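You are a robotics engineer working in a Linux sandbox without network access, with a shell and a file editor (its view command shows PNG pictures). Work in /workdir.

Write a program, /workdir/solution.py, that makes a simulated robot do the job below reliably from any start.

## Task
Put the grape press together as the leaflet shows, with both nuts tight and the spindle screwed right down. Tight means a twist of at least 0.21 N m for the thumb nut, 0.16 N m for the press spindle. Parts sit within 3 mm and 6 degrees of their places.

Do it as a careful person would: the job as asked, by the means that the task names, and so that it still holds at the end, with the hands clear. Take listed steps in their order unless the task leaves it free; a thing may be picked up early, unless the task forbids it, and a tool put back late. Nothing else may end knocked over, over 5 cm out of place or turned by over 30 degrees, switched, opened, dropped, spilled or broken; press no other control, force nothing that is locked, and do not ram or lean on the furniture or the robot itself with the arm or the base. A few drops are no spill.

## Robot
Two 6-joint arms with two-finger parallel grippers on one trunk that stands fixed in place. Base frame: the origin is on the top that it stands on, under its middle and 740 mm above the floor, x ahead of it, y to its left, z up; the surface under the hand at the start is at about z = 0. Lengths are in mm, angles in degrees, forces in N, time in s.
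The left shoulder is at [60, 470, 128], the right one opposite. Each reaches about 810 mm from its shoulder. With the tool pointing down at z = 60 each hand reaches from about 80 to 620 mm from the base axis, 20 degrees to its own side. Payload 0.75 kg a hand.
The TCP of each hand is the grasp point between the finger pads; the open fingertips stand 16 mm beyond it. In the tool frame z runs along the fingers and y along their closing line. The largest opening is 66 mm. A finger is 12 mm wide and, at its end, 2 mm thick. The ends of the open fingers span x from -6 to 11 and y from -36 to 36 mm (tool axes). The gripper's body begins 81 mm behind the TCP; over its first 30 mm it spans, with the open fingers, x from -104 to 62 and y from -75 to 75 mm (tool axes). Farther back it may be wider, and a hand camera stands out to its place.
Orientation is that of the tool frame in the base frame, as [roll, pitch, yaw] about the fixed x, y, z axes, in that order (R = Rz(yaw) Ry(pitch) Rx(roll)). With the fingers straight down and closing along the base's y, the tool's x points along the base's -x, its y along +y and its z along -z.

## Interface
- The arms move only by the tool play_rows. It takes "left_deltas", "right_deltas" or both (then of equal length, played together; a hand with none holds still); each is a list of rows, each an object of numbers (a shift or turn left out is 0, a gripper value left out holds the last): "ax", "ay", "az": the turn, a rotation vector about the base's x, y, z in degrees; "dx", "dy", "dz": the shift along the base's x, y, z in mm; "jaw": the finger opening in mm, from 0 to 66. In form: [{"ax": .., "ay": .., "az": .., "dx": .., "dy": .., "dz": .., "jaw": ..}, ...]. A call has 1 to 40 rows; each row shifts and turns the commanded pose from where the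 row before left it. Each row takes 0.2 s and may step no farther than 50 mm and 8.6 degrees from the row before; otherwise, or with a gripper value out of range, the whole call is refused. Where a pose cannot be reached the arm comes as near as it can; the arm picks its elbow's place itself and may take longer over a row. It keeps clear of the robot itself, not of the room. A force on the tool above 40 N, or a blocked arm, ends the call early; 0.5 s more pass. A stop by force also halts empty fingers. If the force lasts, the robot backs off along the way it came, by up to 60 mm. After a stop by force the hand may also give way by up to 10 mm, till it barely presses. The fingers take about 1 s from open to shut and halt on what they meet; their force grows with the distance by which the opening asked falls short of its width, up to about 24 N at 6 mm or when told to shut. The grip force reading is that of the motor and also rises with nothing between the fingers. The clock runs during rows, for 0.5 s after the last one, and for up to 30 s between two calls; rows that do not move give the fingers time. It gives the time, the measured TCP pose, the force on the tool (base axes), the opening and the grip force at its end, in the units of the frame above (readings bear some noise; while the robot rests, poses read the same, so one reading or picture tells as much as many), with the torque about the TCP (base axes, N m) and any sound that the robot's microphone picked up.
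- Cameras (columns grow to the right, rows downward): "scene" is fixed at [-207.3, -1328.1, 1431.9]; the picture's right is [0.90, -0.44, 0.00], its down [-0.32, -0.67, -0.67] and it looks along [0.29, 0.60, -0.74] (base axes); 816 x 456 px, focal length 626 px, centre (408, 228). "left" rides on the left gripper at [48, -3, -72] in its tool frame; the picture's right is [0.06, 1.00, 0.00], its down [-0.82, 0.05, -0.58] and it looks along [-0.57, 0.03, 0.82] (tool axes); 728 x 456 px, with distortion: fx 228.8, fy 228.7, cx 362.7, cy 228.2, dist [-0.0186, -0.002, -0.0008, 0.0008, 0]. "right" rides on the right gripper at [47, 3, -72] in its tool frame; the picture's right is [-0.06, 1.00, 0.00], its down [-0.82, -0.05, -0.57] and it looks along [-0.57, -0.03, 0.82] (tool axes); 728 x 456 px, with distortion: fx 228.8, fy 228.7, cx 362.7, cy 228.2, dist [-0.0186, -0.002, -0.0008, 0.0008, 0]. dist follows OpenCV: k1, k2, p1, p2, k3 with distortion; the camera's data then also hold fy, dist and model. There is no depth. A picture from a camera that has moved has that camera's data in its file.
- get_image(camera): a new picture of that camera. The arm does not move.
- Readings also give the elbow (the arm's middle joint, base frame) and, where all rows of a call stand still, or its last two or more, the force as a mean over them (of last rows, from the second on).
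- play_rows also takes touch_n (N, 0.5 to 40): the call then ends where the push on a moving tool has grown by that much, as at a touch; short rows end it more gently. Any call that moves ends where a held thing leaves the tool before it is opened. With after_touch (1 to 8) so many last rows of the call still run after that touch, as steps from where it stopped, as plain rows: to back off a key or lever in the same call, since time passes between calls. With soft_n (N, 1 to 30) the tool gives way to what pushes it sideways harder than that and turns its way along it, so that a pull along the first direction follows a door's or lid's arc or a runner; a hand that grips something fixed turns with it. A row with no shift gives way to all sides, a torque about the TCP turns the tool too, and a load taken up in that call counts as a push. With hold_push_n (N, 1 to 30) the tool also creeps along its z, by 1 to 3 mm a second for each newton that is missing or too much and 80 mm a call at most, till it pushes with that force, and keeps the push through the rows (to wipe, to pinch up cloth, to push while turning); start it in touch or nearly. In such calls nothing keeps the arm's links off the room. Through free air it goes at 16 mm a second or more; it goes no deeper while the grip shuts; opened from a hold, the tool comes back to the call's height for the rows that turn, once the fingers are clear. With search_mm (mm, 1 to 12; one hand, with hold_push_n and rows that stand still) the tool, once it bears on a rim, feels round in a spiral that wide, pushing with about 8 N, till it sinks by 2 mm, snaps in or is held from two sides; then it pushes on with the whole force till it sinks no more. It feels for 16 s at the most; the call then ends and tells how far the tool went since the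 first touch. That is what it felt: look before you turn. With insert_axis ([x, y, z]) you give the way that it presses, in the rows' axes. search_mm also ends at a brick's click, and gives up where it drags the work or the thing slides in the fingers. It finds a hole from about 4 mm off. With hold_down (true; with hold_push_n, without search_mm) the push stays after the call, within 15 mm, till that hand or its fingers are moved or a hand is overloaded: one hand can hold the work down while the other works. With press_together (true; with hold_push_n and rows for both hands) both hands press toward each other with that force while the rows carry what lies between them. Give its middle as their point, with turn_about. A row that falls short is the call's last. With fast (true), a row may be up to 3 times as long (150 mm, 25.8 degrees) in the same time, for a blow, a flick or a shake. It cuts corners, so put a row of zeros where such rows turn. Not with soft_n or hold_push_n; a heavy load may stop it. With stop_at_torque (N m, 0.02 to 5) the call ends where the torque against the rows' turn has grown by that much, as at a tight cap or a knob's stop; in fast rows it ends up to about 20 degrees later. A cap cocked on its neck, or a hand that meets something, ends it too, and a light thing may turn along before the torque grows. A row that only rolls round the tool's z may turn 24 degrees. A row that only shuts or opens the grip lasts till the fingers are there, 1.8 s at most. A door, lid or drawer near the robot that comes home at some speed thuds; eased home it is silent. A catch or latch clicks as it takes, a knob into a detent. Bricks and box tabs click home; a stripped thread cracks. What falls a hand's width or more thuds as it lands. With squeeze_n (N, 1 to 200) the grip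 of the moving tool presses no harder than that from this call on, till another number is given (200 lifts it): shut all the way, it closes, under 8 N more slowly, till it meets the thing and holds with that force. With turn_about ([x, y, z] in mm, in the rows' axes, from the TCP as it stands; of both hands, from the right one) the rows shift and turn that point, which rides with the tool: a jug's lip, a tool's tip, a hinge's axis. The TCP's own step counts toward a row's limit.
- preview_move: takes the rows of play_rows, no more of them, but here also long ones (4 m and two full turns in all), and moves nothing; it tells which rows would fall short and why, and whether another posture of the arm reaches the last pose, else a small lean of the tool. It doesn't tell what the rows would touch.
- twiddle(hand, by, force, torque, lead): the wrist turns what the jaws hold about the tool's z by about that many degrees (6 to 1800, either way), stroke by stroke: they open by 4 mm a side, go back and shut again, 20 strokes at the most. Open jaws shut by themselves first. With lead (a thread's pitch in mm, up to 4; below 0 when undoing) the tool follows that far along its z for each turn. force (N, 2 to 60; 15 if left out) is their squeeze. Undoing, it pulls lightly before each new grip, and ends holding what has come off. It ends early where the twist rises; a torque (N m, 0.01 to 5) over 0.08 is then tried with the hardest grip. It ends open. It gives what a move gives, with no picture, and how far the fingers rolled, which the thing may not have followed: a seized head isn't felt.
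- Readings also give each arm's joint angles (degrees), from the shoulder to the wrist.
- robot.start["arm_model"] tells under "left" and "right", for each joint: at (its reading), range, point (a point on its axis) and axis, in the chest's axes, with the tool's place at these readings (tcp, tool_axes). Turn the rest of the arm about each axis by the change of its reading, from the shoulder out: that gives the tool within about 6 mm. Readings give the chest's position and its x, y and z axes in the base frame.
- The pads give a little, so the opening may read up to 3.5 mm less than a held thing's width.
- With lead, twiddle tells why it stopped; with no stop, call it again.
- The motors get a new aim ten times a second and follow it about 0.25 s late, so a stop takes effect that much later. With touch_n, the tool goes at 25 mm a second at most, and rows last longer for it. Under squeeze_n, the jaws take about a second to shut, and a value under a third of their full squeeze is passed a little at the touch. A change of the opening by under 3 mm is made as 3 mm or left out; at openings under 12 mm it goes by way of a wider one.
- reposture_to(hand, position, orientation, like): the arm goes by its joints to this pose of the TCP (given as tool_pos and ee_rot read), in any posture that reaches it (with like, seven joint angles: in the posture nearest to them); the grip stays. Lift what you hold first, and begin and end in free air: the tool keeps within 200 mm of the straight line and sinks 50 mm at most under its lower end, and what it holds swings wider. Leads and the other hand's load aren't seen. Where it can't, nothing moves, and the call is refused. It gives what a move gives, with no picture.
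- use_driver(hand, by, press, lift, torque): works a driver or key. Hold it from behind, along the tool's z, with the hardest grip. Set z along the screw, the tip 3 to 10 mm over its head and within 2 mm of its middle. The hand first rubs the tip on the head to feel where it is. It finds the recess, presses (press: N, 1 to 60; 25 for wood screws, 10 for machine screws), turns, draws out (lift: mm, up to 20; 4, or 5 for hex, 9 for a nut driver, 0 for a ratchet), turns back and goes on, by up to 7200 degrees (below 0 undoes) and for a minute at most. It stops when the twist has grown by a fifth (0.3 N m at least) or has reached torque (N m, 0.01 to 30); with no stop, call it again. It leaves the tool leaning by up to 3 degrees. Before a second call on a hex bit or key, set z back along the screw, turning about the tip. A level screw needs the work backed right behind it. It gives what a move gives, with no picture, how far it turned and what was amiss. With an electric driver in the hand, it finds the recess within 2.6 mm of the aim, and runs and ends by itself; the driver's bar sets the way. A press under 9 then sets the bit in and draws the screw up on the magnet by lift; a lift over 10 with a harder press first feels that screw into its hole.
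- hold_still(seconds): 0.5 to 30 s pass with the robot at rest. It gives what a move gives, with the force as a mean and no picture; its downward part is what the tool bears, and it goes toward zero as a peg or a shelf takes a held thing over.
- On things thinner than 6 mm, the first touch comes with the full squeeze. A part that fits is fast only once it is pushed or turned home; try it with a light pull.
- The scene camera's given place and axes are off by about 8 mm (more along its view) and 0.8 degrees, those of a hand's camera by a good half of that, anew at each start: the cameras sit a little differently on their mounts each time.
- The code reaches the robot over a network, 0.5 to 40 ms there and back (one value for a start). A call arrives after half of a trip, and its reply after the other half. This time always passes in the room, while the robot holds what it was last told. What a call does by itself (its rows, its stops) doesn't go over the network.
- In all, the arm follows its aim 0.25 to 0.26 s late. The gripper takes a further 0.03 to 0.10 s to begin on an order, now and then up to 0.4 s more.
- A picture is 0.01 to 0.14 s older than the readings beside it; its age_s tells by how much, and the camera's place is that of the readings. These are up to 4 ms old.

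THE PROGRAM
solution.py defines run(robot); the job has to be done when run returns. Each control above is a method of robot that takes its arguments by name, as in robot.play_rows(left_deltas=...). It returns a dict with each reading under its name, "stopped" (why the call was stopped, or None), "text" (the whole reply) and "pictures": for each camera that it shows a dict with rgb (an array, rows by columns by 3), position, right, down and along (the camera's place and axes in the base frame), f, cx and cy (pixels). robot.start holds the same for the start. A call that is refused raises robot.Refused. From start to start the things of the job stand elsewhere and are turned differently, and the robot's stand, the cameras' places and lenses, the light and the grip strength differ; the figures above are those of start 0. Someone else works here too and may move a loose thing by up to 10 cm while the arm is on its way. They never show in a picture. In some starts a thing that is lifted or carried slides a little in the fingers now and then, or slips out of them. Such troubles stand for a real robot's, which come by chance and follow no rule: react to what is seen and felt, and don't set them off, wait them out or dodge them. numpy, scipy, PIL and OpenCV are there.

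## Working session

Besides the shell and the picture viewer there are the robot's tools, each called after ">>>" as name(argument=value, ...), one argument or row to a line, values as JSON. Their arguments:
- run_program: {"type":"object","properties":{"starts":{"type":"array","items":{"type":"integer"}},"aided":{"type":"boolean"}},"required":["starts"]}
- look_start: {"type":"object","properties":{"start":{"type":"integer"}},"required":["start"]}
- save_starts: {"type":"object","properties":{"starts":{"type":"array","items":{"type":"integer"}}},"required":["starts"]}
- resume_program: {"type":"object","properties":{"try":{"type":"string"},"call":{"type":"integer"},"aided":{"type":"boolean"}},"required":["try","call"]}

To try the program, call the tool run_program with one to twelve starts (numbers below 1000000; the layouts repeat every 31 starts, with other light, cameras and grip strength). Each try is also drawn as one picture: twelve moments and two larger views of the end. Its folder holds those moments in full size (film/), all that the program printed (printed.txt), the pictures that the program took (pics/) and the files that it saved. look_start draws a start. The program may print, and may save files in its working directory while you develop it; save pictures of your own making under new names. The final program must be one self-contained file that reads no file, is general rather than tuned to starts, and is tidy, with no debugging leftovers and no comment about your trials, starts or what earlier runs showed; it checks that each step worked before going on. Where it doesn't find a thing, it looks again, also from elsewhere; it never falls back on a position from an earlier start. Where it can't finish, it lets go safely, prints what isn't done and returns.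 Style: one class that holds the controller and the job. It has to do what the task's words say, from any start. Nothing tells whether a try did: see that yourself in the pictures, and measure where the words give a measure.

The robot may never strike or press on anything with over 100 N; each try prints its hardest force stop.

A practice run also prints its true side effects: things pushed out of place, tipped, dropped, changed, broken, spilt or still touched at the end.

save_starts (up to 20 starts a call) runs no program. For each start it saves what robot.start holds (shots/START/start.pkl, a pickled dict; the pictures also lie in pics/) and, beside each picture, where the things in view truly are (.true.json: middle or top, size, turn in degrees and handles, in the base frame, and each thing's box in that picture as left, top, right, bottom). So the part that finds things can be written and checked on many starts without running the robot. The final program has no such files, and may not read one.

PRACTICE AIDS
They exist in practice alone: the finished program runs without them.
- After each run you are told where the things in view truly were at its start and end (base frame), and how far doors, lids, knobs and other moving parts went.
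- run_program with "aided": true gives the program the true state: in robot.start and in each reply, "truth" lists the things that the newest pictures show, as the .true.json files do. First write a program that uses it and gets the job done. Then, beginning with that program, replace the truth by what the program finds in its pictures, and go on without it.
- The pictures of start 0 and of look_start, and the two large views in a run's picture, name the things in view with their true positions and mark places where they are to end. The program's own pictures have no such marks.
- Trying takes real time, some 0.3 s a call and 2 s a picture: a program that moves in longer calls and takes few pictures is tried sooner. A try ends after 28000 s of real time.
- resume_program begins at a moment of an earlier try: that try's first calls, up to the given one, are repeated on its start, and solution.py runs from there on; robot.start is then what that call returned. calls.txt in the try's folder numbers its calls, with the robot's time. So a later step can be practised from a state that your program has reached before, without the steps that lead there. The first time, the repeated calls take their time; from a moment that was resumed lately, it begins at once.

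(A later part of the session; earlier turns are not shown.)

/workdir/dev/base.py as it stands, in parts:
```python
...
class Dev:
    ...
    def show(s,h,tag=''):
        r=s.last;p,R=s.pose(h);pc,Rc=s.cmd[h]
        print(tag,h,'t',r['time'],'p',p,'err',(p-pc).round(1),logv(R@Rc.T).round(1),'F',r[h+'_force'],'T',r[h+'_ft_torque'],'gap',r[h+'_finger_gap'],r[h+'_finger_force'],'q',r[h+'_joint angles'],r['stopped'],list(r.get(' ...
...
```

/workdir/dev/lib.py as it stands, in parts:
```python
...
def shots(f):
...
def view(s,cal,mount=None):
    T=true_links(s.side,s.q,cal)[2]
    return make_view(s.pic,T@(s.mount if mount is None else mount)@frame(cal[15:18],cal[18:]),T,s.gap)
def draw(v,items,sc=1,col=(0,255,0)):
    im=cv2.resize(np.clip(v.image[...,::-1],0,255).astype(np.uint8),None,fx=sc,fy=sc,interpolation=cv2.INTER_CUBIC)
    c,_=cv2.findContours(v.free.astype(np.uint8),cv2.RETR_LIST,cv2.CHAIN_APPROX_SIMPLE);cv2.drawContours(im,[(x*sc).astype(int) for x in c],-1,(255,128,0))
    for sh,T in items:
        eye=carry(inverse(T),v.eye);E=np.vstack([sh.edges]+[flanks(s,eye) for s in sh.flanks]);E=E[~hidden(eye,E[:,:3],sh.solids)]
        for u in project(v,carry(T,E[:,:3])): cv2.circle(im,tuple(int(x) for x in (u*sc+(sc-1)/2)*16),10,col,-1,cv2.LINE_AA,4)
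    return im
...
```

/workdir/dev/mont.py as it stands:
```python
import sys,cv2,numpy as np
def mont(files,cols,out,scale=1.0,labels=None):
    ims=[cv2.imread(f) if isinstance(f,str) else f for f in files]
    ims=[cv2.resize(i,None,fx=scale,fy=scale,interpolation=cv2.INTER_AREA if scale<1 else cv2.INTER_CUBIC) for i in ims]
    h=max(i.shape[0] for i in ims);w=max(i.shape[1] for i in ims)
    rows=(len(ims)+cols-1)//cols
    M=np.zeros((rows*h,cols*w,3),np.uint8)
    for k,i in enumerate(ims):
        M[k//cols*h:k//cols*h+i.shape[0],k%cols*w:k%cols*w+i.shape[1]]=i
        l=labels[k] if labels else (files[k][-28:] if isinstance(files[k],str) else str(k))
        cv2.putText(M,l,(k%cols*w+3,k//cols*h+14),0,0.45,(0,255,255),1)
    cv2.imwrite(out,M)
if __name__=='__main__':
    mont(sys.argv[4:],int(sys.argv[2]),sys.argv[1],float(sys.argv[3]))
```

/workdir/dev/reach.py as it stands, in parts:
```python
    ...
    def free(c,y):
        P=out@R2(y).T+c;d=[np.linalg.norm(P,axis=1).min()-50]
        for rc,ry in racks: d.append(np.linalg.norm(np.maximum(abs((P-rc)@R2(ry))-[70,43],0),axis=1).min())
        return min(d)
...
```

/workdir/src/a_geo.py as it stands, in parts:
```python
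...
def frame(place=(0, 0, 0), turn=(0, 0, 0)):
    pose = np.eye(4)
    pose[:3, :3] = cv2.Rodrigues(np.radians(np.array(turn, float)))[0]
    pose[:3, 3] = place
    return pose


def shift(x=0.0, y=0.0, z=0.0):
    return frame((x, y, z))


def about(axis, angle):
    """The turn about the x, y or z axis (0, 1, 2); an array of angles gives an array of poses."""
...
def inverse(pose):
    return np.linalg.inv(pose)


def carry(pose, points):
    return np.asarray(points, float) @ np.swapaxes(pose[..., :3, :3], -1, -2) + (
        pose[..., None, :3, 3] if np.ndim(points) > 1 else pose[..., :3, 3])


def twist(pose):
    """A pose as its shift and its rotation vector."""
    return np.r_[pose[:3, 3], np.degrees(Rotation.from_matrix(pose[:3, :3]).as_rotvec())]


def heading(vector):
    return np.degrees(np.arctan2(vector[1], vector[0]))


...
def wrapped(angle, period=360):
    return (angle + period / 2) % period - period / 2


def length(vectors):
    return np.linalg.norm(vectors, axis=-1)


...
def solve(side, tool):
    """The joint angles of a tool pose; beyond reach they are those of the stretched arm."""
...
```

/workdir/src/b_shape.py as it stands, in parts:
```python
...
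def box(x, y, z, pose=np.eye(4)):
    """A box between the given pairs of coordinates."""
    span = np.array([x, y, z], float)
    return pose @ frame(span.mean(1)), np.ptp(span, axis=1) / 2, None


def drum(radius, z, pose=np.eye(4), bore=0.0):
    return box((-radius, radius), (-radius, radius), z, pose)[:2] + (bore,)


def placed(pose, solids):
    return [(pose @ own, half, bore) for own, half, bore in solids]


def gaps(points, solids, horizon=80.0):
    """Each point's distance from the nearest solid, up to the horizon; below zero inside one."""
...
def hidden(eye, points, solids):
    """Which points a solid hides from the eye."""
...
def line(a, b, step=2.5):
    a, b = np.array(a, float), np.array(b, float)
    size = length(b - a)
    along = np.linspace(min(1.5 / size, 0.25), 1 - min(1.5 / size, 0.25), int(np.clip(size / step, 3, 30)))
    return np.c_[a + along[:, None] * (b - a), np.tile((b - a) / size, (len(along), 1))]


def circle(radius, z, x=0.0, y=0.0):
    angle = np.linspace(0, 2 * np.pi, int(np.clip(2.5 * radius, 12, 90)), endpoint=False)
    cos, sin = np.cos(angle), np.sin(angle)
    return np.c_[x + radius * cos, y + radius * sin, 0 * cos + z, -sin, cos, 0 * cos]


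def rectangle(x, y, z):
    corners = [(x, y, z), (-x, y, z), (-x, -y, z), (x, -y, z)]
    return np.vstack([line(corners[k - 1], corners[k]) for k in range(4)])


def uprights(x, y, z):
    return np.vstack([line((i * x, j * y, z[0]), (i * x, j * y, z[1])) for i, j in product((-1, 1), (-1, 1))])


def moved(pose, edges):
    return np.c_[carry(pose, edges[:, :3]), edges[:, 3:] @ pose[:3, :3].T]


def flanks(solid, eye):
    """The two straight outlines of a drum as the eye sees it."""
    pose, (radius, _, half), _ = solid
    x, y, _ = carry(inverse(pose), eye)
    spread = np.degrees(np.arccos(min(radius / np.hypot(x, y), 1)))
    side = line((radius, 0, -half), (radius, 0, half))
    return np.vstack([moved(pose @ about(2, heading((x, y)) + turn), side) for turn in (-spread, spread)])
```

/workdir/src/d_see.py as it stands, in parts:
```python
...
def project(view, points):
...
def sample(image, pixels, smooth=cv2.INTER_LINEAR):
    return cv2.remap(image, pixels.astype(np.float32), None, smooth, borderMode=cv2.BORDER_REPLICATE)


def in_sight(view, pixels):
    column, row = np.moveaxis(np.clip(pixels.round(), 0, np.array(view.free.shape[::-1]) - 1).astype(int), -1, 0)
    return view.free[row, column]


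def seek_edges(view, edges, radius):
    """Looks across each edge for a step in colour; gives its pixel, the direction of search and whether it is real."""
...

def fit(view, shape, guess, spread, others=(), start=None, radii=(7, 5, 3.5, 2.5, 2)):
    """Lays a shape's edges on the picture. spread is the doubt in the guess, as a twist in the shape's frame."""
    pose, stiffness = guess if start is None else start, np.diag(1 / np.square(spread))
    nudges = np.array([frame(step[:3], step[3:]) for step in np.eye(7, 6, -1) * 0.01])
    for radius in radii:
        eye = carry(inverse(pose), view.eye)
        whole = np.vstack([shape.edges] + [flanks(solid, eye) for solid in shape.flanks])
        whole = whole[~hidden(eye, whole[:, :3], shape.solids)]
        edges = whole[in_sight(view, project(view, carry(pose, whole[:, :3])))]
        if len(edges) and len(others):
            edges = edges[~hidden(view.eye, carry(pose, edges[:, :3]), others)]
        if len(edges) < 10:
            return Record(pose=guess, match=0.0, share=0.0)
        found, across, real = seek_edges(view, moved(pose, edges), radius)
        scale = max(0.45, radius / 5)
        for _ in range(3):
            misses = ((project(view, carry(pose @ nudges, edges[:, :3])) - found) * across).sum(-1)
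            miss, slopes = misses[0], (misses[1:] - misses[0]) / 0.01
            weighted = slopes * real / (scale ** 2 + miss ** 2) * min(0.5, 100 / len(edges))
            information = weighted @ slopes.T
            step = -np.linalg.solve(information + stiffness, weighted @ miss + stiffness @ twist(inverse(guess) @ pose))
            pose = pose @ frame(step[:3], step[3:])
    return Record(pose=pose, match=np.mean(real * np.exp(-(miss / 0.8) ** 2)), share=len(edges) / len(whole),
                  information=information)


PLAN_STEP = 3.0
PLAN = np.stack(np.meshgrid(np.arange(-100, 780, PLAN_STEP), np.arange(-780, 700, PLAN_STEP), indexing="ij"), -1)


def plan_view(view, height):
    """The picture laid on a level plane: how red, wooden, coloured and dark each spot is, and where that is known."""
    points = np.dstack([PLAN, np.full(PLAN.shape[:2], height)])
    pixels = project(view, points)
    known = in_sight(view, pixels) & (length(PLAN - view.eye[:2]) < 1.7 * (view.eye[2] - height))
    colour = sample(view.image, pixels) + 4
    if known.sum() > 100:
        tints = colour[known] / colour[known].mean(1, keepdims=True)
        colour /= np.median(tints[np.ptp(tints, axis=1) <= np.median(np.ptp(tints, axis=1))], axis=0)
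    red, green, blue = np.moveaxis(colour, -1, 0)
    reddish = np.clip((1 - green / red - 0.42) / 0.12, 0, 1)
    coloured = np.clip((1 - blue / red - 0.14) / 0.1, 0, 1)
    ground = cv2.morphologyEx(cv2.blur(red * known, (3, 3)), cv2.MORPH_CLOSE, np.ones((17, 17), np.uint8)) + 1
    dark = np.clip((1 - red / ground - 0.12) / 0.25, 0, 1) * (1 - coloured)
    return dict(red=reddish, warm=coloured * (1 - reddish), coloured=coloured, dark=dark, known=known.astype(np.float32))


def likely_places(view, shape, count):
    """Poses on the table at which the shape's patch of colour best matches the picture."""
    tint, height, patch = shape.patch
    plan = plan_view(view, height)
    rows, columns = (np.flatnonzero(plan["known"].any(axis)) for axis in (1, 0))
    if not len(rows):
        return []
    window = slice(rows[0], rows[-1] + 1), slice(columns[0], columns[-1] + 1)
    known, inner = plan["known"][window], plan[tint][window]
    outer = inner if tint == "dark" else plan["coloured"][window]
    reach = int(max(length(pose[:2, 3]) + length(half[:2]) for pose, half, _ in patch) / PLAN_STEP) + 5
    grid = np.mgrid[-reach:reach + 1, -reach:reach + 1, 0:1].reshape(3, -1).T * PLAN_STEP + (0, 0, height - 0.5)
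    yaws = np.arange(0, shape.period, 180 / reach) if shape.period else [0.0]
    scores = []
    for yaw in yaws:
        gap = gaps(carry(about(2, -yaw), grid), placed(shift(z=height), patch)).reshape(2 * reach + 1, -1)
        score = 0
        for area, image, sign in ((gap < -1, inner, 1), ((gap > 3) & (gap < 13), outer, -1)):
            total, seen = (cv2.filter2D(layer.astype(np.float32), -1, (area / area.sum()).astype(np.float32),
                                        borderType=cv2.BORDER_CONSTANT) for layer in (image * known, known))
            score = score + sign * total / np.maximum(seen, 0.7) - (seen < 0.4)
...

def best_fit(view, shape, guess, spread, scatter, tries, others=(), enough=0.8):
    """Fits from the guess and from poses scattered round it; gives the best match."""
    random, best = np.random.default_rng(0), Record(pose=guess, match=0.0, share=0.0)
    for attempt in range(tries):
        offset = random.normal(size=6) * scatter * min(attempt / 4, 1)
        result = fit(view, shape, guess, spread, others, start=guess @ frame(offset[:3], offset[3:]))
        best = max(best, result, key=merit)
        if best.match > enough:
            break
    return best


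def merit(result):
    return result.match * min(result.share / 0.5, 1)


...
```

```bash
cd /workdir/src
python - <<'E'
s=open('b_shape.py').read()
s+='''

def outline(centre, radius, eye):
    """A ball as the eye sees it."""
    x, y, z = eye - centre
    return moved(shift(*centre) @ about(2, heading((x, y))) @ about(1, heading((z, np.hypot(x, y)))), circle(radius, 0))


# ---------------------------------------------------------------- shapes

def shape(solids, edges, drums=(), balls=(), period=0, patch=None):
    """A thing's solids and what shows of it: sharp edges, the flanks of drums and the outlines of balls.

    It looks the same after a turn by period about its z (0: by any). The patch is a tint, a height and the
    flat figure by which it is found on the table."""
    return Record(solids=list(solids), edges=np.vstack(edges), drums=list(drums), balls=list(balls), period=period,
                  patch=patch)


def joined(members):
    """Several shapes, each given with its pose, as one."""
    return shape([solid for own, pose in members for solid in placed(pose, own.solids)],
                 [moved(pose, own.edges) for own, pose in members],
                 [solid for own, pose in members for solid in placed(pose, own.drums)],
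                 [(carry(pose, centre), radius) for own, pose in members for centre, radius in own.balls])


def visible_edges(own, eye):
    edges = np.vstack([own.edges] + [flanks(solid, eye) for solid in own.drums]
                      + [outline(centre, radius, eye) for centre, radius in own.balls])
    return edges[~hidden(eye, edges[:, :3], own.solids)]
'''
open('b_shape.py','w').write(s)
E
cat > c_parts.py <<'E'


# ---------------------------------------------------------------- the parts
# Each part's origin is the middle of its underside, as it stands in the press.

FLOOR, RING_TOP, POST_TOP, STUD_TOP, POCKET_RADIUS, POST_RADIUS = 18.0, 38.0, 156.0, 188.0, 70.45, 115.0
FLAT = (-20, 20)


def pan_shape():
    tangent = np.tan(np.radians(15))
    pocket = np.vstack([line((57.8, -57.8 * tangent, RING_TOP), (57.8, 57.8 * tangent, RING_TOP), 6),
                        line((82.15, -82.15 * tangent, RING_TOP), (82.15, 82.15 * tangent, RING_TOP), 8),
                        moved(shift(POCKET_RADIUS), rectangle(6.4, 14.3, RING_TOP))[::2]])
    rim = np.vstack([circle(95.3, RING_TOP), circle(100.4, RING_TOP)])
    edges = [moved(about(2, 30 * k), pocket) for k in range(12)]
    edges.append(rim[(np.abs(rim[:, 1]) > 18) & ((np.abs(rim[:, 0]) > 20) | (rim[:, 1] > 0))])
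    solids = [drum(83.6, (0, RING_TOP), bore=58.3), drum(100.5, (0, RING_TOP), bore=95.3), drum(100, (0, FLOOR)),
              box((-17.4, 17.4), (-121, -100), (10, RING_TOP))]
    posts = []
    for side in (-1, 1):
        post = shift(side * POST_RADIUS)
        edges += [line((side * 17.4, -101, RING_TOP), (side * 17.4, -121, RING_TOP)),
                  moved(post, rectangle(16, 15.7, RING_TOP - 1.8))]
        solids.append(box((-16, 16), (-15.6, 15.6), (0, RING_TOP - 1.9), post))
        posts += [drum(7.5, (RING_TOP, POST_TOP), post), drum(4, (POST_TOP, STUD_TOP), post)]
    patch = [drum(101, FLAT), box((-131, 131), (-15, 15), FLAT), box((-17, 17), (-121, 0), FLAT)]
    return shape(solids + posts, edges, posts, period=360, patch=("red", RING_TOP, patch))


def turned_shape(steps, tint, bore=None):
    """A stack of drums, each given by its radius and the height of its top."""
    tops = [0] + [top for _, top in steps]
    drums = [drum(radius, (tops[k], top)) for k, (radius, top) in enumerate(steps)]
    edges = [circle(radius, z) for k, (radius, top) in enumerate(steps) for z in (tops[k], top)]
    edges += [circle(bore, tops[-1])] if bore else []
    return shape(drums, edges, drums, patch=(tint, tops[1], [drum(steps[0][0], FLAT)]))


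def brick_shape(x, y, height, period, tint, more=()):
    return shape([box((-x, x), (-y, y), (0, height))],
                 [rectangle(x, y, height), rectangle(x, y, 0), uprights(x, y, (0, height)), *more],
                 period=period, patch=(tint, height, [box((-x, x), (-y, y), FLAT)]))


def beam_shape():
    beam = brick_shape(131.5, 15.5, 20, 180, "red", [circle(14, 28), circle(6.2, 28)]
                       + [circle(4.5, 20, side * POST_RADIUS) for side in (-1, 1)])
    beam.drums = [drum(14, (20, 28))]
    beam.solids += beam.drums
    return beam


def spindle_shape():
    bar = shift(z=BAR_HEIGHT) @ about(0, 90)
    drums = [drum(4.4, (1, 23)), drum(5.2, (25, 53)), drum(13.2, (53, 83)), drum(4.4, (-41, 41), bar)]
    knobs = [drum(6.5, (side * 42, side * 54), bar) for side in (-1, 1)]
    return shape(drums + knobs, [circle(13.2, 53), circle(13.2, 83), circle(3.4, 0)], drums,
                 [((0, side * 48.4, BAR_HEIGHT), 7.5) for side in (-1, 1)], 180)


def at_rest(own, rest, period, patch):
    """A shape as it lies on the table; rest is its pose there."""
    lying = joined([(own, rest)])
    lying.period, lying.patch = period, patch
    return lying


BAR_HEIGHT = 72.0
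PAN, BEAM, SPINDLE = pan_shape(), beam_shape(), spindle_shape()
DRAIN = turned_shape([(56.5, 12), (8.4, 33.3)], "warm")
PLATE = turned_shape([(62.5, 12), (16.9, 82), (12, 85)], "warm")
NUT = turned_shape([(15.4, 12)], "warm", 4.1)
HOOP = shape([drum(84, (0, 18), bore=78), drum(84, (12, 18), bore=65.2)], [circle(84, 18), circle(65.2, 18), circle(84, 0)],
             patch=("dark", 18, [drum(84, FLAT, bore=65)]))
STAVE = shape([box((-14, 14), (-6, 6), (2.3, 87.7)), box((-12.55, 12.55), (-4.55, 4.55), (0, 90))],
              [rectangle(12.55, 4.55, 90), rectangle(14, 6, 87.7), rectangle(14, 6, 2.3), uprights(14, 6, (2.3, 87.7))],
              period=180)
RACK = brick_shape(72, 45, 25.5, 180, "warm")
SLOTS = [shift(x, y, 6) for x, y in product((-46, 0, 46), (-27, 27))]
FULL_RACK = at_rest(joined([(RACK, np.eye(4))] + [(STAVE, slot) for slot in SLOTS]), np.eye(4), 180, RACK.patch)
BLOCK = brick_shape(29.7, 29.7, 59.5, 90, "warm", [circle(7.2, 59.5)])
SPINDLE_REST = shift(z=13.2) @ about(1, 90) @ shift(z=-BAR_HEIGHT)
LYING_SPINDLE = at_rest(SPINDLE, SPINDLE_REST, 360, ("dark", 13, [drum(7.5, FLAT, shift(0, y)) for y in (-48.4, 48.4)]))
SHEET = shift(z=1) @ about(1, -60) @ shift(150.5)
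LEAFLET = shape([box((-150, 150), (-211, 211), (-20, 0), SHEET)], [moved(SHEET, rectangle(150.5, 211.5, 0))], period=360,
                patch=("pale", 12, [box((7, 40), (-211, 211), FLAT)]))


def finger_shape(gap):
    """The outlines of the fingertips, in the tool frame."""
    outlines = (((-0.4, 0, 16), (9.1, 0, 16)), ((9.1, 2.3, 16), (14.6, 12, -9.1)), ((-0.4, 0, 16), (-17.2, 4.8, -28.5)))
    return shape([], [line(*(np.add(ends, (0, gap / 2 - 0.1, 0)) * (1, side, 1)), 1.5)
                      for ends in outlines for side in (-1, 1)])
E
python - <<'E'
s=open('d_see.py').read()
a=s.index('def fit(');b=s.index('PLAN_STEP =')
s=s[:a]+'''def fit(view, own, guess, spread, others=(), start=None, radii=(7, 5, 3.5, 2.5, 2)):
    """Lays a shape's edges on the picture. spread is the doubt in the guess, as a twist in the shape's frame."""
    pose, stiffness = guess if start is None else start, np.diag(1 / np.square(spread))
    nudges = np.array([frame(step[:3], step[3:]) for step in np.eye(7, 6, -1) * 0.01])
    for radius in radii:
        if radius in (radii[0], radii[-2]):
            whole = visible_edges(own, carry(inverse(pose), view.eye))
            edges = whole[in_sight(view, project(view, carry(pose, whole[:, :3])))]
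            if len(edges) and len(others):
                edges = edges[~hidden(view.eye, carry(pose, edges[:, :3]), others)]
            if len(edges) < 10:
                return NO_FIT
        found, across, real = seek_edges(view, moved(pose, edges), radius)
        scale = max(0.45, radius / 5)
        for _ in range(3):
            misses = ((project(view, carry(pose @ nudges, edges[:, :3])) - found) * across).sum(-1)
            miss, slopes = misses[0], (misses[1:] - misses[0]) / 0.01
            weighted = slopes * real / (scale ** 2 + miss ** 2) * min(0.5, 100 / len(edges))
            information = weighted @ slopes.T
            step = -np.linalg.solve(information + stiffness, weighted @ miss + stiffness @ twist(inverse(guess) @ pose))
            pose = pose @ frame(step[:3], step[3:])
    return Record(pose=pose, match=np.mean(real * np.exp(-(miss / 0.8) ** 2)), share=len(edges) / len(whole),
                  information=information)


NO_FIT = Record(pose=None, match=0.0, share=0.0)
'''+s[b:]
s=s.replace('''    return dict(red=reddish, warm=coloured * (1 - reddish), coloured=coloured, dark=dark, known=known.astype(np.float32))''','''    pale = np.clip((red / np.median(red[known]) - 1.15) / 0.2, 0, 1) * (1 - coloured) if known.any() else dark
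    return dict(red=reddish, warm=coloured * (1 - reddish), coloured=coloured, dark=dark, pale=pale,
                known=known.astype(np.float32))''')
s=s.replace('outer = inner if tint == "dark" else','outer = inner if tint in ("dark", "pale") else')
s=s.replace('Record(pose=guess, match=0.0, share=0.0)','NO_FIT')
for f in('def likely_places(view, shape,','def best_fit(view, shape,','fit(view, shape, guess'): s=s.replace(f,f.replace('shape','own'))
s=s.replace('shape.patch','own.patch').replace('shape.period','own.period')
open('d_see.py','w').write(s)
s=open('../dev/lib.py').read()
s=s.replace("eye=carry(inverse(T),v.eye);E=np.vstack([sh.edges]+[flanks(s,eye) for s in sh.flanks]);E=E[~hidden(eye,E[:,:3],sh.solids)]","E=visible_edges(sh,carry(inverse(T),v.eye))")
open('../dev/lib.py','w').write(s)
E
cd ../dev; cat > det.py <<'E'
from lib import *
cal9=pickle.load(open('cal9.pkl','rb'));ims=[]
K={'left':dict(rack=FULL_RACK,hoop=HOOP,beam=BEAM,nut=NUT,leaf=LEAFLET),'right':dict(rack=FULL_RACK,drain=DRAIN,plate=PLATE,block=BLOCK,spindle=LYING_SPINDLE,leaf=LEAFLET)}
for st in map(int,sys.argv[1:]):
    S=shots(f'../runs/009_start{st}/log.pkl')[:6];C,M,P=cal9[st]
    for i,s in enumerate(S):
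        v=view(s,C[s.side],M[s.side]);items=[];out=[]
        for n,sh in K[s.side].items():
            t=time.time();G=likely_places(v,sh,6 if n in('spindle','nut') else 2)
            F=sorted([best_fit(v,sh,g,[15,15,3,1,1,10],[3,3,1,0,0,3],6,placed(P,PAN.solids)) for g in G],key=merit,reverse=True)
            out.append(n+' '+' '.join(f'{f.match:.2f}/{f.share:.1f}'+(f'@{f.pose[0,3]:.0f},{f.pose[1,3]:.0f},{f.pose[2,3]:.0f}' if merit(f)>.45 else '') for f in F[:3 if n in('spindle','nut') else 1] if f.match))
            items+=[(sh,f.pose) for f in F[:2 if n=='nut' else 1] if merit(f)>.45]
        print(st,i,' | '.join(out));ims.append(draw(v,items)[:330])
mont(ims,3,'../tmp/a.png',.85)
E
time python det.py 1 7
```

```text
1 0 rack 0.41/0.6 | hoop 0.76/0.7@458,139,-1 | beam 0.73/1.0@380,384,-2 | nut 0.52/0.7@503,201,-1 0.37/1.0 0.39/0.5 | leaf 0.42/0.2
1 1 rack 0.28/0.5 | hoop 0.78/0.5@456,139,-0 | beam 0.26/0.6 | nut 0.49/0.9@775,-13,-1 0.49/1.0@751,-110,-0 0.43/0.7 | leaf 0.98/0.4@608,-140,0
1 2 rack 0.65/0.7@230,121,0 | hoop  | beam 0.47/0.7@380,376,-3 | nut 0.67/1.0@79,169,-3 0.65/1.0@167,250,-3 0.54/0.4@652,548,-0 | leaf 0.28/0.2
1 3 rack 0.71/1.0@280,-358,1 | drain 0.84/1.0@434,-416,-0 | plate 0.76/0.5@470,-612,0 | block 0.38/1.0 | spindle 0.62/1.0@266,-652,-5 0.40/0.8 0.32/0.9 | leaf 0.38/0.3
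1 4 rack 0.20/0.8 | drain 0.52/0.7@476,-613,-2 | plate 0.73/0.7@470,-613,-2 | block 0.34/1.0 | spindle 0.31/0.8 0.29/0.7 0.28/1.0 | leaf 0.96/0.7@607,-140,3
1 5 rack 0.79/0.6@280,-358,2 | drain 0.84/0.7@437,-415,-1 | plate 0.41/0.9 | block 0.36/0.7 | spindle 0.43/0.5 0.36/1.0 0.53/0.3 | leaf 0.98/0.4@611,-139,1
7 0 rack 0.27/0.5 | hoop 0.82/0.6@479,150,-1 | beam 0.78/1.0@441,295,-2 | nut 0.45/0.9@242,157,-0 0.44/0.5 0.41/1.0 | leaf 0.27/0.1
7 1 rack 0.29/0.4 | hoop 0.83/0.5@477,152,-0 | beam 0.80/0.3@439,296,2 | nut 0.52/0.8@745,-61,0 0.47/1.0@742,-162,-1 0.43/0.9 | leaf 0.98/0.3@606,-106,0
7 2 rack 0.70/0.6@231,84,0 | hoop 0.84/0.8@479,148,-2 | beam 0.84/1.0@441,293,-0 | nut 0.85/1.0@167,351,-5 0.81/1.0@163,291,-5 0.55/1.0@646,109,-1 | leaf 0.20/0.2
7 3 rack 0.67/1.0@299,-363,1 | drain 0.85/1.0@505,-336,-0 | plate 0.79/0.5@449,-547,0 | block 0.40/0.6 | spindle 0.48/1.0@258,-600,-1 0.46/1.0@339,-330,-3 0.34/1.0 | leaf 0.24/0.3
7 4 rack 0.18/0.7 | drain 0.77/0.6@505,-337,0 | plate 0.32/0.8 | block 0.38/0.5 | spindle 0.46/1.0@747,-118,0 0.43/0.9 0.33/0.9 | leaf 0.94/0.7@608,-108,4
7 5 rack 0.35/0.6 | drain 0.87/1.0@507,-336,0 | plate 0.44/0.8 | block 0.25/1.0 | spindle 0.27/1.0 0.29/0.5 0.26/0.7 | leaf 0.96/0.4@612,-106,1
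real	1m23.582s
user	1m22.748s
sys	0m0.692s
```

View /workdir/tmp/a.png

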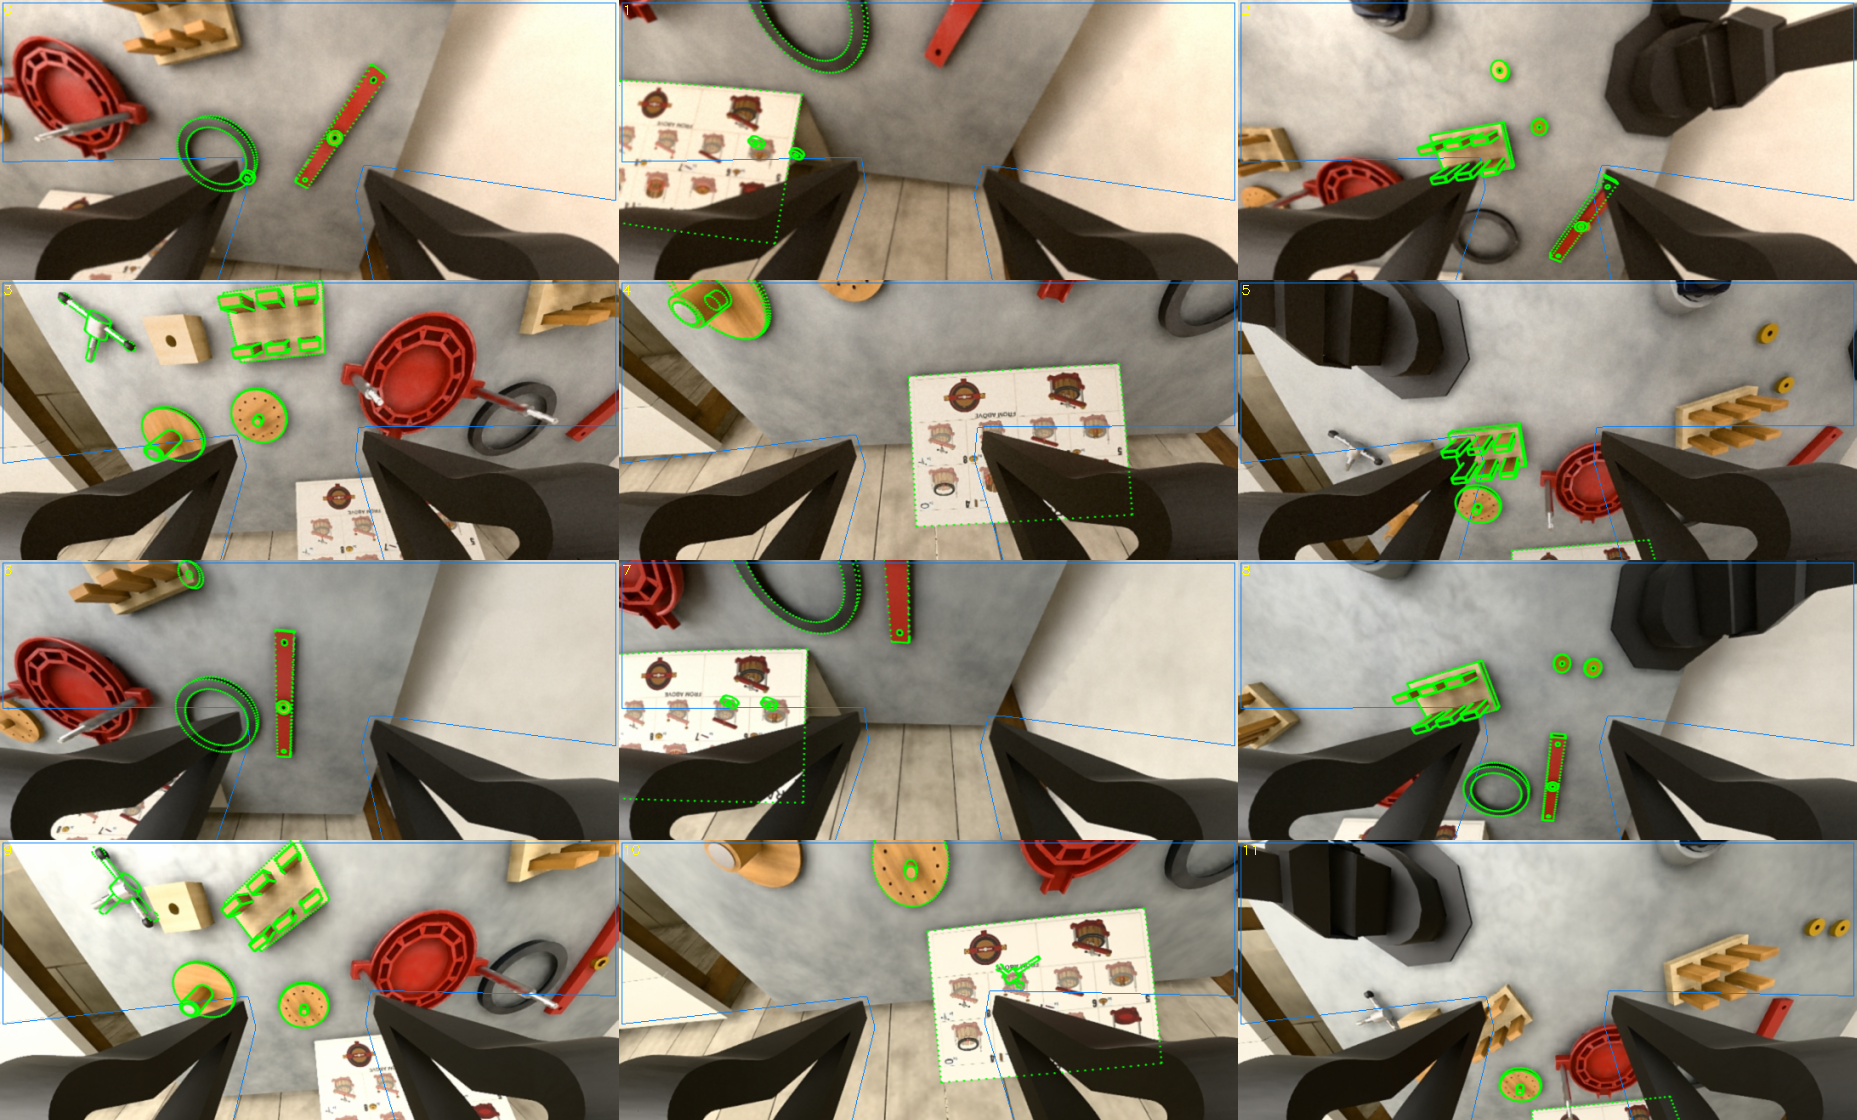

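```bash
cd /workdir/src; python - <<'E'
s=open('d_see.py').read()
a=s.index('PLAN_STEP =');b=s.index('def best_fit(')
s=s[:a]+'''PLAN_STEP = 3.0
PLAN = np.stack(np.meshgrid(np.arange(-110, 780, PLAN_STEP), np.arange(-780, 700, PLAN_STEP), indexing="ij"), -1)


def covered(view, solids):
    """The pixels in which the solids show."""
    cover = np.zeros(view.free.shape, np.uint8)
    for pose, half, bore in solids:
        rim = circle(1, 1)[:, :3] if bore is not None else np.array(list(product((-1, 1), (-1, 1), (1,))))
        corners = np.vstack([rim, -rim]) * (half + 2)
        points = carry(pose, (corners + np.linspace(0, 1, 5)[:, None, None, None] * (corners[:, None] - corners)).reshape(-1, 3))
        points = points[(points - view.eye) @ view.pose[:3, 2] > 0.35 * length(points - view.eye)]
        if len(points):
            cv2.fillConvexPoly(cover, cv2.convexHull(project(view, points).astype(np.int32)), 1)
    return cover > 0


def grain(image):
    """The slope of a picture as complex numbers of doubled angle, so that an edge reads alike from both sides."""
    slope = np.atleast_3d(cv2.Sobel(image, -1, 1, 0) + 1j * cv2.Sobel(image, -1, 0, 1)) / 8
    return (slope ** 2).sum(2)


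def plan_view(view, height, others):
    """The picture laid on a level plane: each spot's tints and grain, and whether it is seen."""
    pixels = project(view, np.dstack([PLAN, np.full(PLAN.shape[:2], height)]))
    seen = in_sight(view, pixels) & (length(PLAN - view.eye[:2]) < 1.7 * (view.eye[2] - height))
    if seen.sum() < 200:
        return None
    rows, columns = (np.flatnonzero(seen.any(axis)) for axis in (1, 0))
    window = slice(rows[0], rows[-1] + 1), slice(columns[0], columns[-1] + 1)
    pixels, seen = pixels[window], seen[window]
    colour = sample(view.image, pixels) + 4
    tints = colour[seen] / colour[seen].mean(1, keepdims=True)
    colour /= np.median(tints[np.ptp(tints, axis=1) <= np.median(np.ptp(tints, axis=1))], axis=0)
    red, green, blue = np.moveaxis(colour, -1, 0)
    reddish = np.clip((1 - green / red - 0.42) / 0.12, 0, 1)
    coloured = np.clip((1 - blue / red - 0.11) / 0.1, 0, 1)
    ground = cv2.morphologyEx(cv2.blur(red * seen, (3, 3)), cv2.MORPH_CLOSE, np.ones((17, 17), np.uint8)) + 1
    slope = grain(np.log(colour))
    return dict(spots=PLAN[window], seen=seen * (1 - sample(covered(view, others).astype(np.float32), pixels)),
                red=reddish, warm=coloured * (1 - reddish), coloured=coloured, grain=slope / (np.abs(slope) + 0.003),
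                dark=np.clip((1 - red / ground - 0.12) / 0.4, 0, 1) * (1 - coloured),
                pale=np.clip((red / np.median(red[seen]) - 1.15) / 0.2, 0, 1) * (1 - coloured))


def likely_places(view, own, count, others=()):
    """Poses on the table at which the shape's patch of colour and its outline best match the picture."""
    tint, height, patch = own.patch
    plan = plan_view(view, height, others)
    if plan is None:
        return []

    def mean(layer, weights):
        weights = (weights / np.abs(weights).sum()).astype(np.float32)
        return cv2.filter2D((layer * plan["seen"]).astype(np.float32), -1, weights, borderType=cv2.BORDER_CONSTANT)

    reach = int(max(length(pose[:2, 3]) + length(half[:2]) for pose, half, _ in patch) / PLAN_STEP) + 8
    grid = np.mgrid[-reach:reach + 1, -reach:reach + 1, 0:1].reshape(3, -1).T * PLAN_STEP
    yaws = np.arange(-own.period / 2, own.period / 2, 180 / reach) if own.period else [0.0]
    scores = []
    for yaw in yaws:
        figure, body = (gaps(carry(shift(z=z) @ about(2, -yaw), grid), solids).reshape(2 * reach + 1, -1)
                        for z, solids in ((0, patch), (height - 2, own.solids)))
        inner, outer, rim = figure < -1, (figure > 3) & (figure < 13), grain(np.clip(0.5 - body / PLAN_STEP, 0, 1))
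        seen = mean(1, inner)
        score = mean(plan[tint], inner) - 0.5 * mean(plan[tint if tint in ("dark", "pale") else "coloured"], outer)
        score += mean(plan["grain"].real, rim.real) + mean(plan["grain"].imag, rim.imag + 1e-9)
        scores.append(score / np.maximum(seen, 0.8) * (seen > 0.4) * (mean(plan[tint], inner) > 0.3))
    scores, places = np.array(scores), []
    while len(places) < count and scores.max() > 0.7:
        turn, row, column = np.unravel_index(scores.argmax(), scores.shape)
        spot = plan["spots"][row, column]
        places.append(shift(*spot) @ about(2, yaws[turn]))
        alike = np.abs(wrapped(np.subtract(yaws, yaws[turn]), own.period or 360)) < 40
        scores[alike[:, None, None] & (length(plan["spots"] - spot) < 20)] = 0
    return places


'''+s[b:]
s=s.replace('''        score += mean(plan["grain"].real, rim.real) + mean(plan["grain"].imag, rim.imag + 1e-9)
''','''        score += sum(mean(part(plan["grain"]), part(rim), np.abs(rim).sum()) for part in (np.real, np.imag))
''').replace('''    def mean(layer, weights):
        weights = (weights / np.abs(weights).sum()).astype(np.float32)
''','''    def mean(layer, weights, total=None):
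        weights = (weights / (total or weights.sum())).astype(np.float32)
''')
open('d_see.py','w').write(s)
s=open('c_parts.py').read()
s=s.replace('''period=360,
                patch=("pale"''','''period=50,
                patch=("pale"''')
open('c_parts.py','w').write(s)
E
cd ../dev; cat > det.py <<'E'
from lib import *
cal9=pickle.load(open('cal9.pkl','rb'));ims=[]
K={'left':dict(leaf=LEAFLET,rack=FULL_RACK,hoop=HOOP,beam=BEAM,nut=NUT),'right':dict(rack=FULL_RACK,plate=PLATE,drain=DRAIN,block=BLOCK,spindle=LYING_SPINDLE)}
for st in map(int,sys.argv[1:]):
    S=shots(f'../runs/009_start{st}/log.pkl')[:6];C,M,P=cal9[st];known=placed(P,PAN.solids);items=[]
    V=[view(s,C[s.side],M[s.side]) for s in S]
    for h,vs in(('left',V[:3]),('right',V[3:])):
        for n,sh in K[h].items():
            t=time.time();F=[]
            for v in vs:
                F+=[best_fit(v,sh,g,[15,15,3,1,1,10],[2,2,1,0,0,3],3,known) for g in likely_places(v,sh,3 if n in('spindle','nut','block') else 1,known)]
            F=sorted(F,key=merit,reverse=True)
            print(st,n,f'{time.time()-t:.0f}s',' '.join(f'{f.match:.2f}/{f.share:.1f}'+(f'@{f.pose[0,3]:.0f},{f.pose[1,3]:.0f},{heading(f.pose[:,0]):.0f}' if merit(f)>.35 else '') for f in F[:4] if f.match))
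            for f in F[:2 if n=='nut' else 1]:
                if merit(f)>.4: items+=[(sh,f.pose)];known+=placed(f.pose,sh.solids)
    ims+=[draw(v,items)[:300] for v in (V[0],V[2],V[3],V[5])]
mont(ims,4,f'../tmp/a{sys.argv[1]}.png',.65)
E
(python det.py 1 7 4 > ../tmp/o1 &  python det.py 9 11 12 > ../tmp/o2; wait); cat ../tmp/o1 ../tmp/o2
```

```text
1 leaf 3s 0.98/0.4@607,-139,3 0.30/0.4 0.27/0.3
1 rack 4s 0.70/0.6@230,121,-74 0.65/0.7@230,121,-74 0.28/0.5
1 hoop 0s 0.78/0.5@456,139,-4 0.77/0.7@458,139,2
1 beam 4s 0.72/1.0@380,384,-25 0.72/0.7@379,384,-24
1 nut 1s 0.68/1.0@79,169,2 0.60/1.0@168,250,12 0.46/1.0@246,-292,0 0.44/0.9@700,550,0
1 rack 4s 0.71/1.0@280,-358,-86 0.24/0.6 0.18/0.8
1 plate 0s 0.73/0.7@470,-613,1 0.39/1.0@439,-410,-9 0.38/0.5@439,-422,-0
1 drain 0s 0.84/0.7@437,-415,-0 0.84/1.0@434,-416,-4
1 block 2s 0.93/1.0@294,-512,1 0.47/1.0@52,-482,-27 0.42/1.0@295,-491,2 0.35/0.7@22,-654,-19
1 spindle 5s 0.62/1.0@266,-652,135 0.48/0.6@250,-641,158 0.43/0.7@32,15,18 0.40/0.9@263,-651,-44
7 leaf 3s 0.98/0.3@606,-106,2 0.24/0.4 0.19/0.3
7 rack 4s 0.51/0.6@229,92,-72 0.29/0.5 0.22/0.5
7 hoop 0s 0.86/0.5@477,152,3 0.83/0.8@479,148,-4
7 beam 4s 0.84/1.0@440,293,-2 0.78/1.0@441,295,-2 0.80/0.3@439,296,-1
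7 nut 1s 0.85/1.0@167,351,-8 0.82/1.0@163,291,-11 0.38/1.0@260,-357,0 0.36/1.0@700,545,-1
7 rack 4s 0.67/1.0@299,-363,-61 0.27/1.0 0.14/0.8
7 plate 0s 0.41/1.0@509,-331,-8 0.34/0.8 0.32/1.0
7 drain 0s 0.43/0.8@441,-546,1 0.34/0.5 0.31/1.0
7 block 2s 0.92/1.0@294,-511,0 0.36/1.0@53,-478,-28 0.34/1.0 0.29/1.0
7 spindle 6s 0.56/0.4@338,-331,28 0.40/1.0@264,-594,106 0.38/0.9@264,-591,-78 0.30/1.0
4 leaf 3s 0.92/0.5@584,80,0 0.81/0.6@582,72,0 0.15/0.3
4 rack 3s 0.62/1.0@308,221,-90 0.29/1.0 0.21/0.7
4 hoop 0s 0.80/0.8@467,244,-2 0.79/0.5@468,242,-3
4 beam 3s 0.70/0.7@457,424,2 0.69/1.0@453,420,2 0.72/0.3@452,417,1
4 nut 1s 0.82/1.0@271,410,-2 0.81/1.0@230,233,1 0.77/1.0@268,406,-11 0.47/0.5@231,233,-0
4 rack 4s 0.62/1.0@333,-241,-86 0.15/0.7 0.15/0.9
4 plate 0s 0.76/1.0@553,-418,4 0.30/0.9 0.27/1.0
4 drain 0s 0.78/1.0@557,-229,-1 0.75/0.8@551,-230,-2 0.74/1.0@550,-232,-2
4 block 1s 0.82/1.0@290,-418,1 0.33/1.0 0.26/0.8 0.25/1.0
4 spindle 4s 0.49/1.0@111,-306,-164 0.33/1.0 0.32/1.0
9 leaf 3s 0.95/0.3@578,-227,3 0.26/0.4 0.13/0.5
9 rack 3s 0.29/1.0 0.20/0.7 0.19/0.7
9 hoop 0s 0.74/1.0@591,222,-2 0.72/1.0@590,223,1 0.66/0.7@590,223,4
9 beam 4s 0.71/0.9@322,400,-3 0.66/0.9@324,403,-4
9 nut 1s 0.57/1.0@186,329,-14 0.56/1.0@214,228,-5 0.50/1.0@363,163,1 0.34/1.0
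9 rack 4s 0.74/0.8@298,-362,-90 0.64/1.0@299,-359,-90 0.14/0.8
9 plate 1s 0.39/1.0@479,-379,2 0.38/1.0@473,-375,2 0.28/0.8
9 drain 0s 0.82/1.0@473,-383,2 0.79/1.0@471,-379,0 0.77/0.7@470,-376,1
9 block 1s 0.88/1.0@278,-513,-1 0.40/1.0@277,-491,0 0.38/0.5@419,-524,-30 0.29/0.5
9 spindle 6s 0.53/1.0@204,-336,11 0.50/0.6@208,-331,9 0.41/0.8@208,-330,-171 0.39/1.0@97,-470,-5
11 leaf 3s 0.97/0.4@609,97,-2 0.77/0.7@605,103,-2
11 rack 3s 0.67/1.0@334,328,-90 0.42/0.9@208,-151,-77
11 hoop 0s 0.73/1.0@488,322,4 0.73/0.5@488,325,-2 0.70/0.9@489,317,3
11 beam 4s 0.70/0.8@414,582,-9
11 nut 1s 0.70/1.0@214,506,8 0.59/1.0@173,302,-14 0.47/0.7@231,-80,-0 0.42/1.0@655,-197,1
11 rack 4s 0.81/0.5@216,-163,-77 0.77/0.8@215,-164,-77 0.17/0.9
11 plate 0s 0.79/1.0@646,-265,-0 0.73/1.0@645,-264,1 0.34/1.0
11 drain 0s 0.93/0.6@464,-168,0 0.85/1.0@464,-170,-0 0.81/0.7@465,-165,-1
11 block 2s 0.85/1.0@174,-314,33 0.33/1.0 0.33/1.0 0.32/1.0
11 spindle 6s 0.66/0.9@164,-385,-151 0.49/0.4@266,-163,15 0.36/0.8@32,23,24 0.48/0.3
12 leaf 3s 0.95/0.3@512,-133,-0 0.26/0.3
12 rack 3s 0.49/0.3 0.26/0.7 0.20/1.0
12 hoop 0s 0.84/0.8@414,198,-2 0.80/0.8@417,199,2
12 beam 3s 0.80/1.0@229,407,83 0.74/0.9@232,408,83
12 nut 0s 0.82/1.0@155,384,-13 0.77/0.7@9,178,-0 0.52/1.0@764,376,0 0.50/0.7@768,197,0
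12 rack 4s 0.41/1.0@206,-308,-78 0.28/1.0 0.18/0.9
12 plate 0s 0.69/0.9@521,-512,1 0.39/0.9@362,-365,8 0.38/1.0@362,-354,4
12 drain 0s 0.81/0.8@363,-359,-0 0.77/1.0@363,-360,-0 0.29/1.0
12 block 1s 0.65/1.0@176,165,-2 0.39/0.9@50,-599,-33 0.37/0.7@244,-449,-13 0.32/1.0
12 spindle 4s 0.60/1.0@273,-562,-110 0.37/0.9@283,-511,14 0.32/1.0
```

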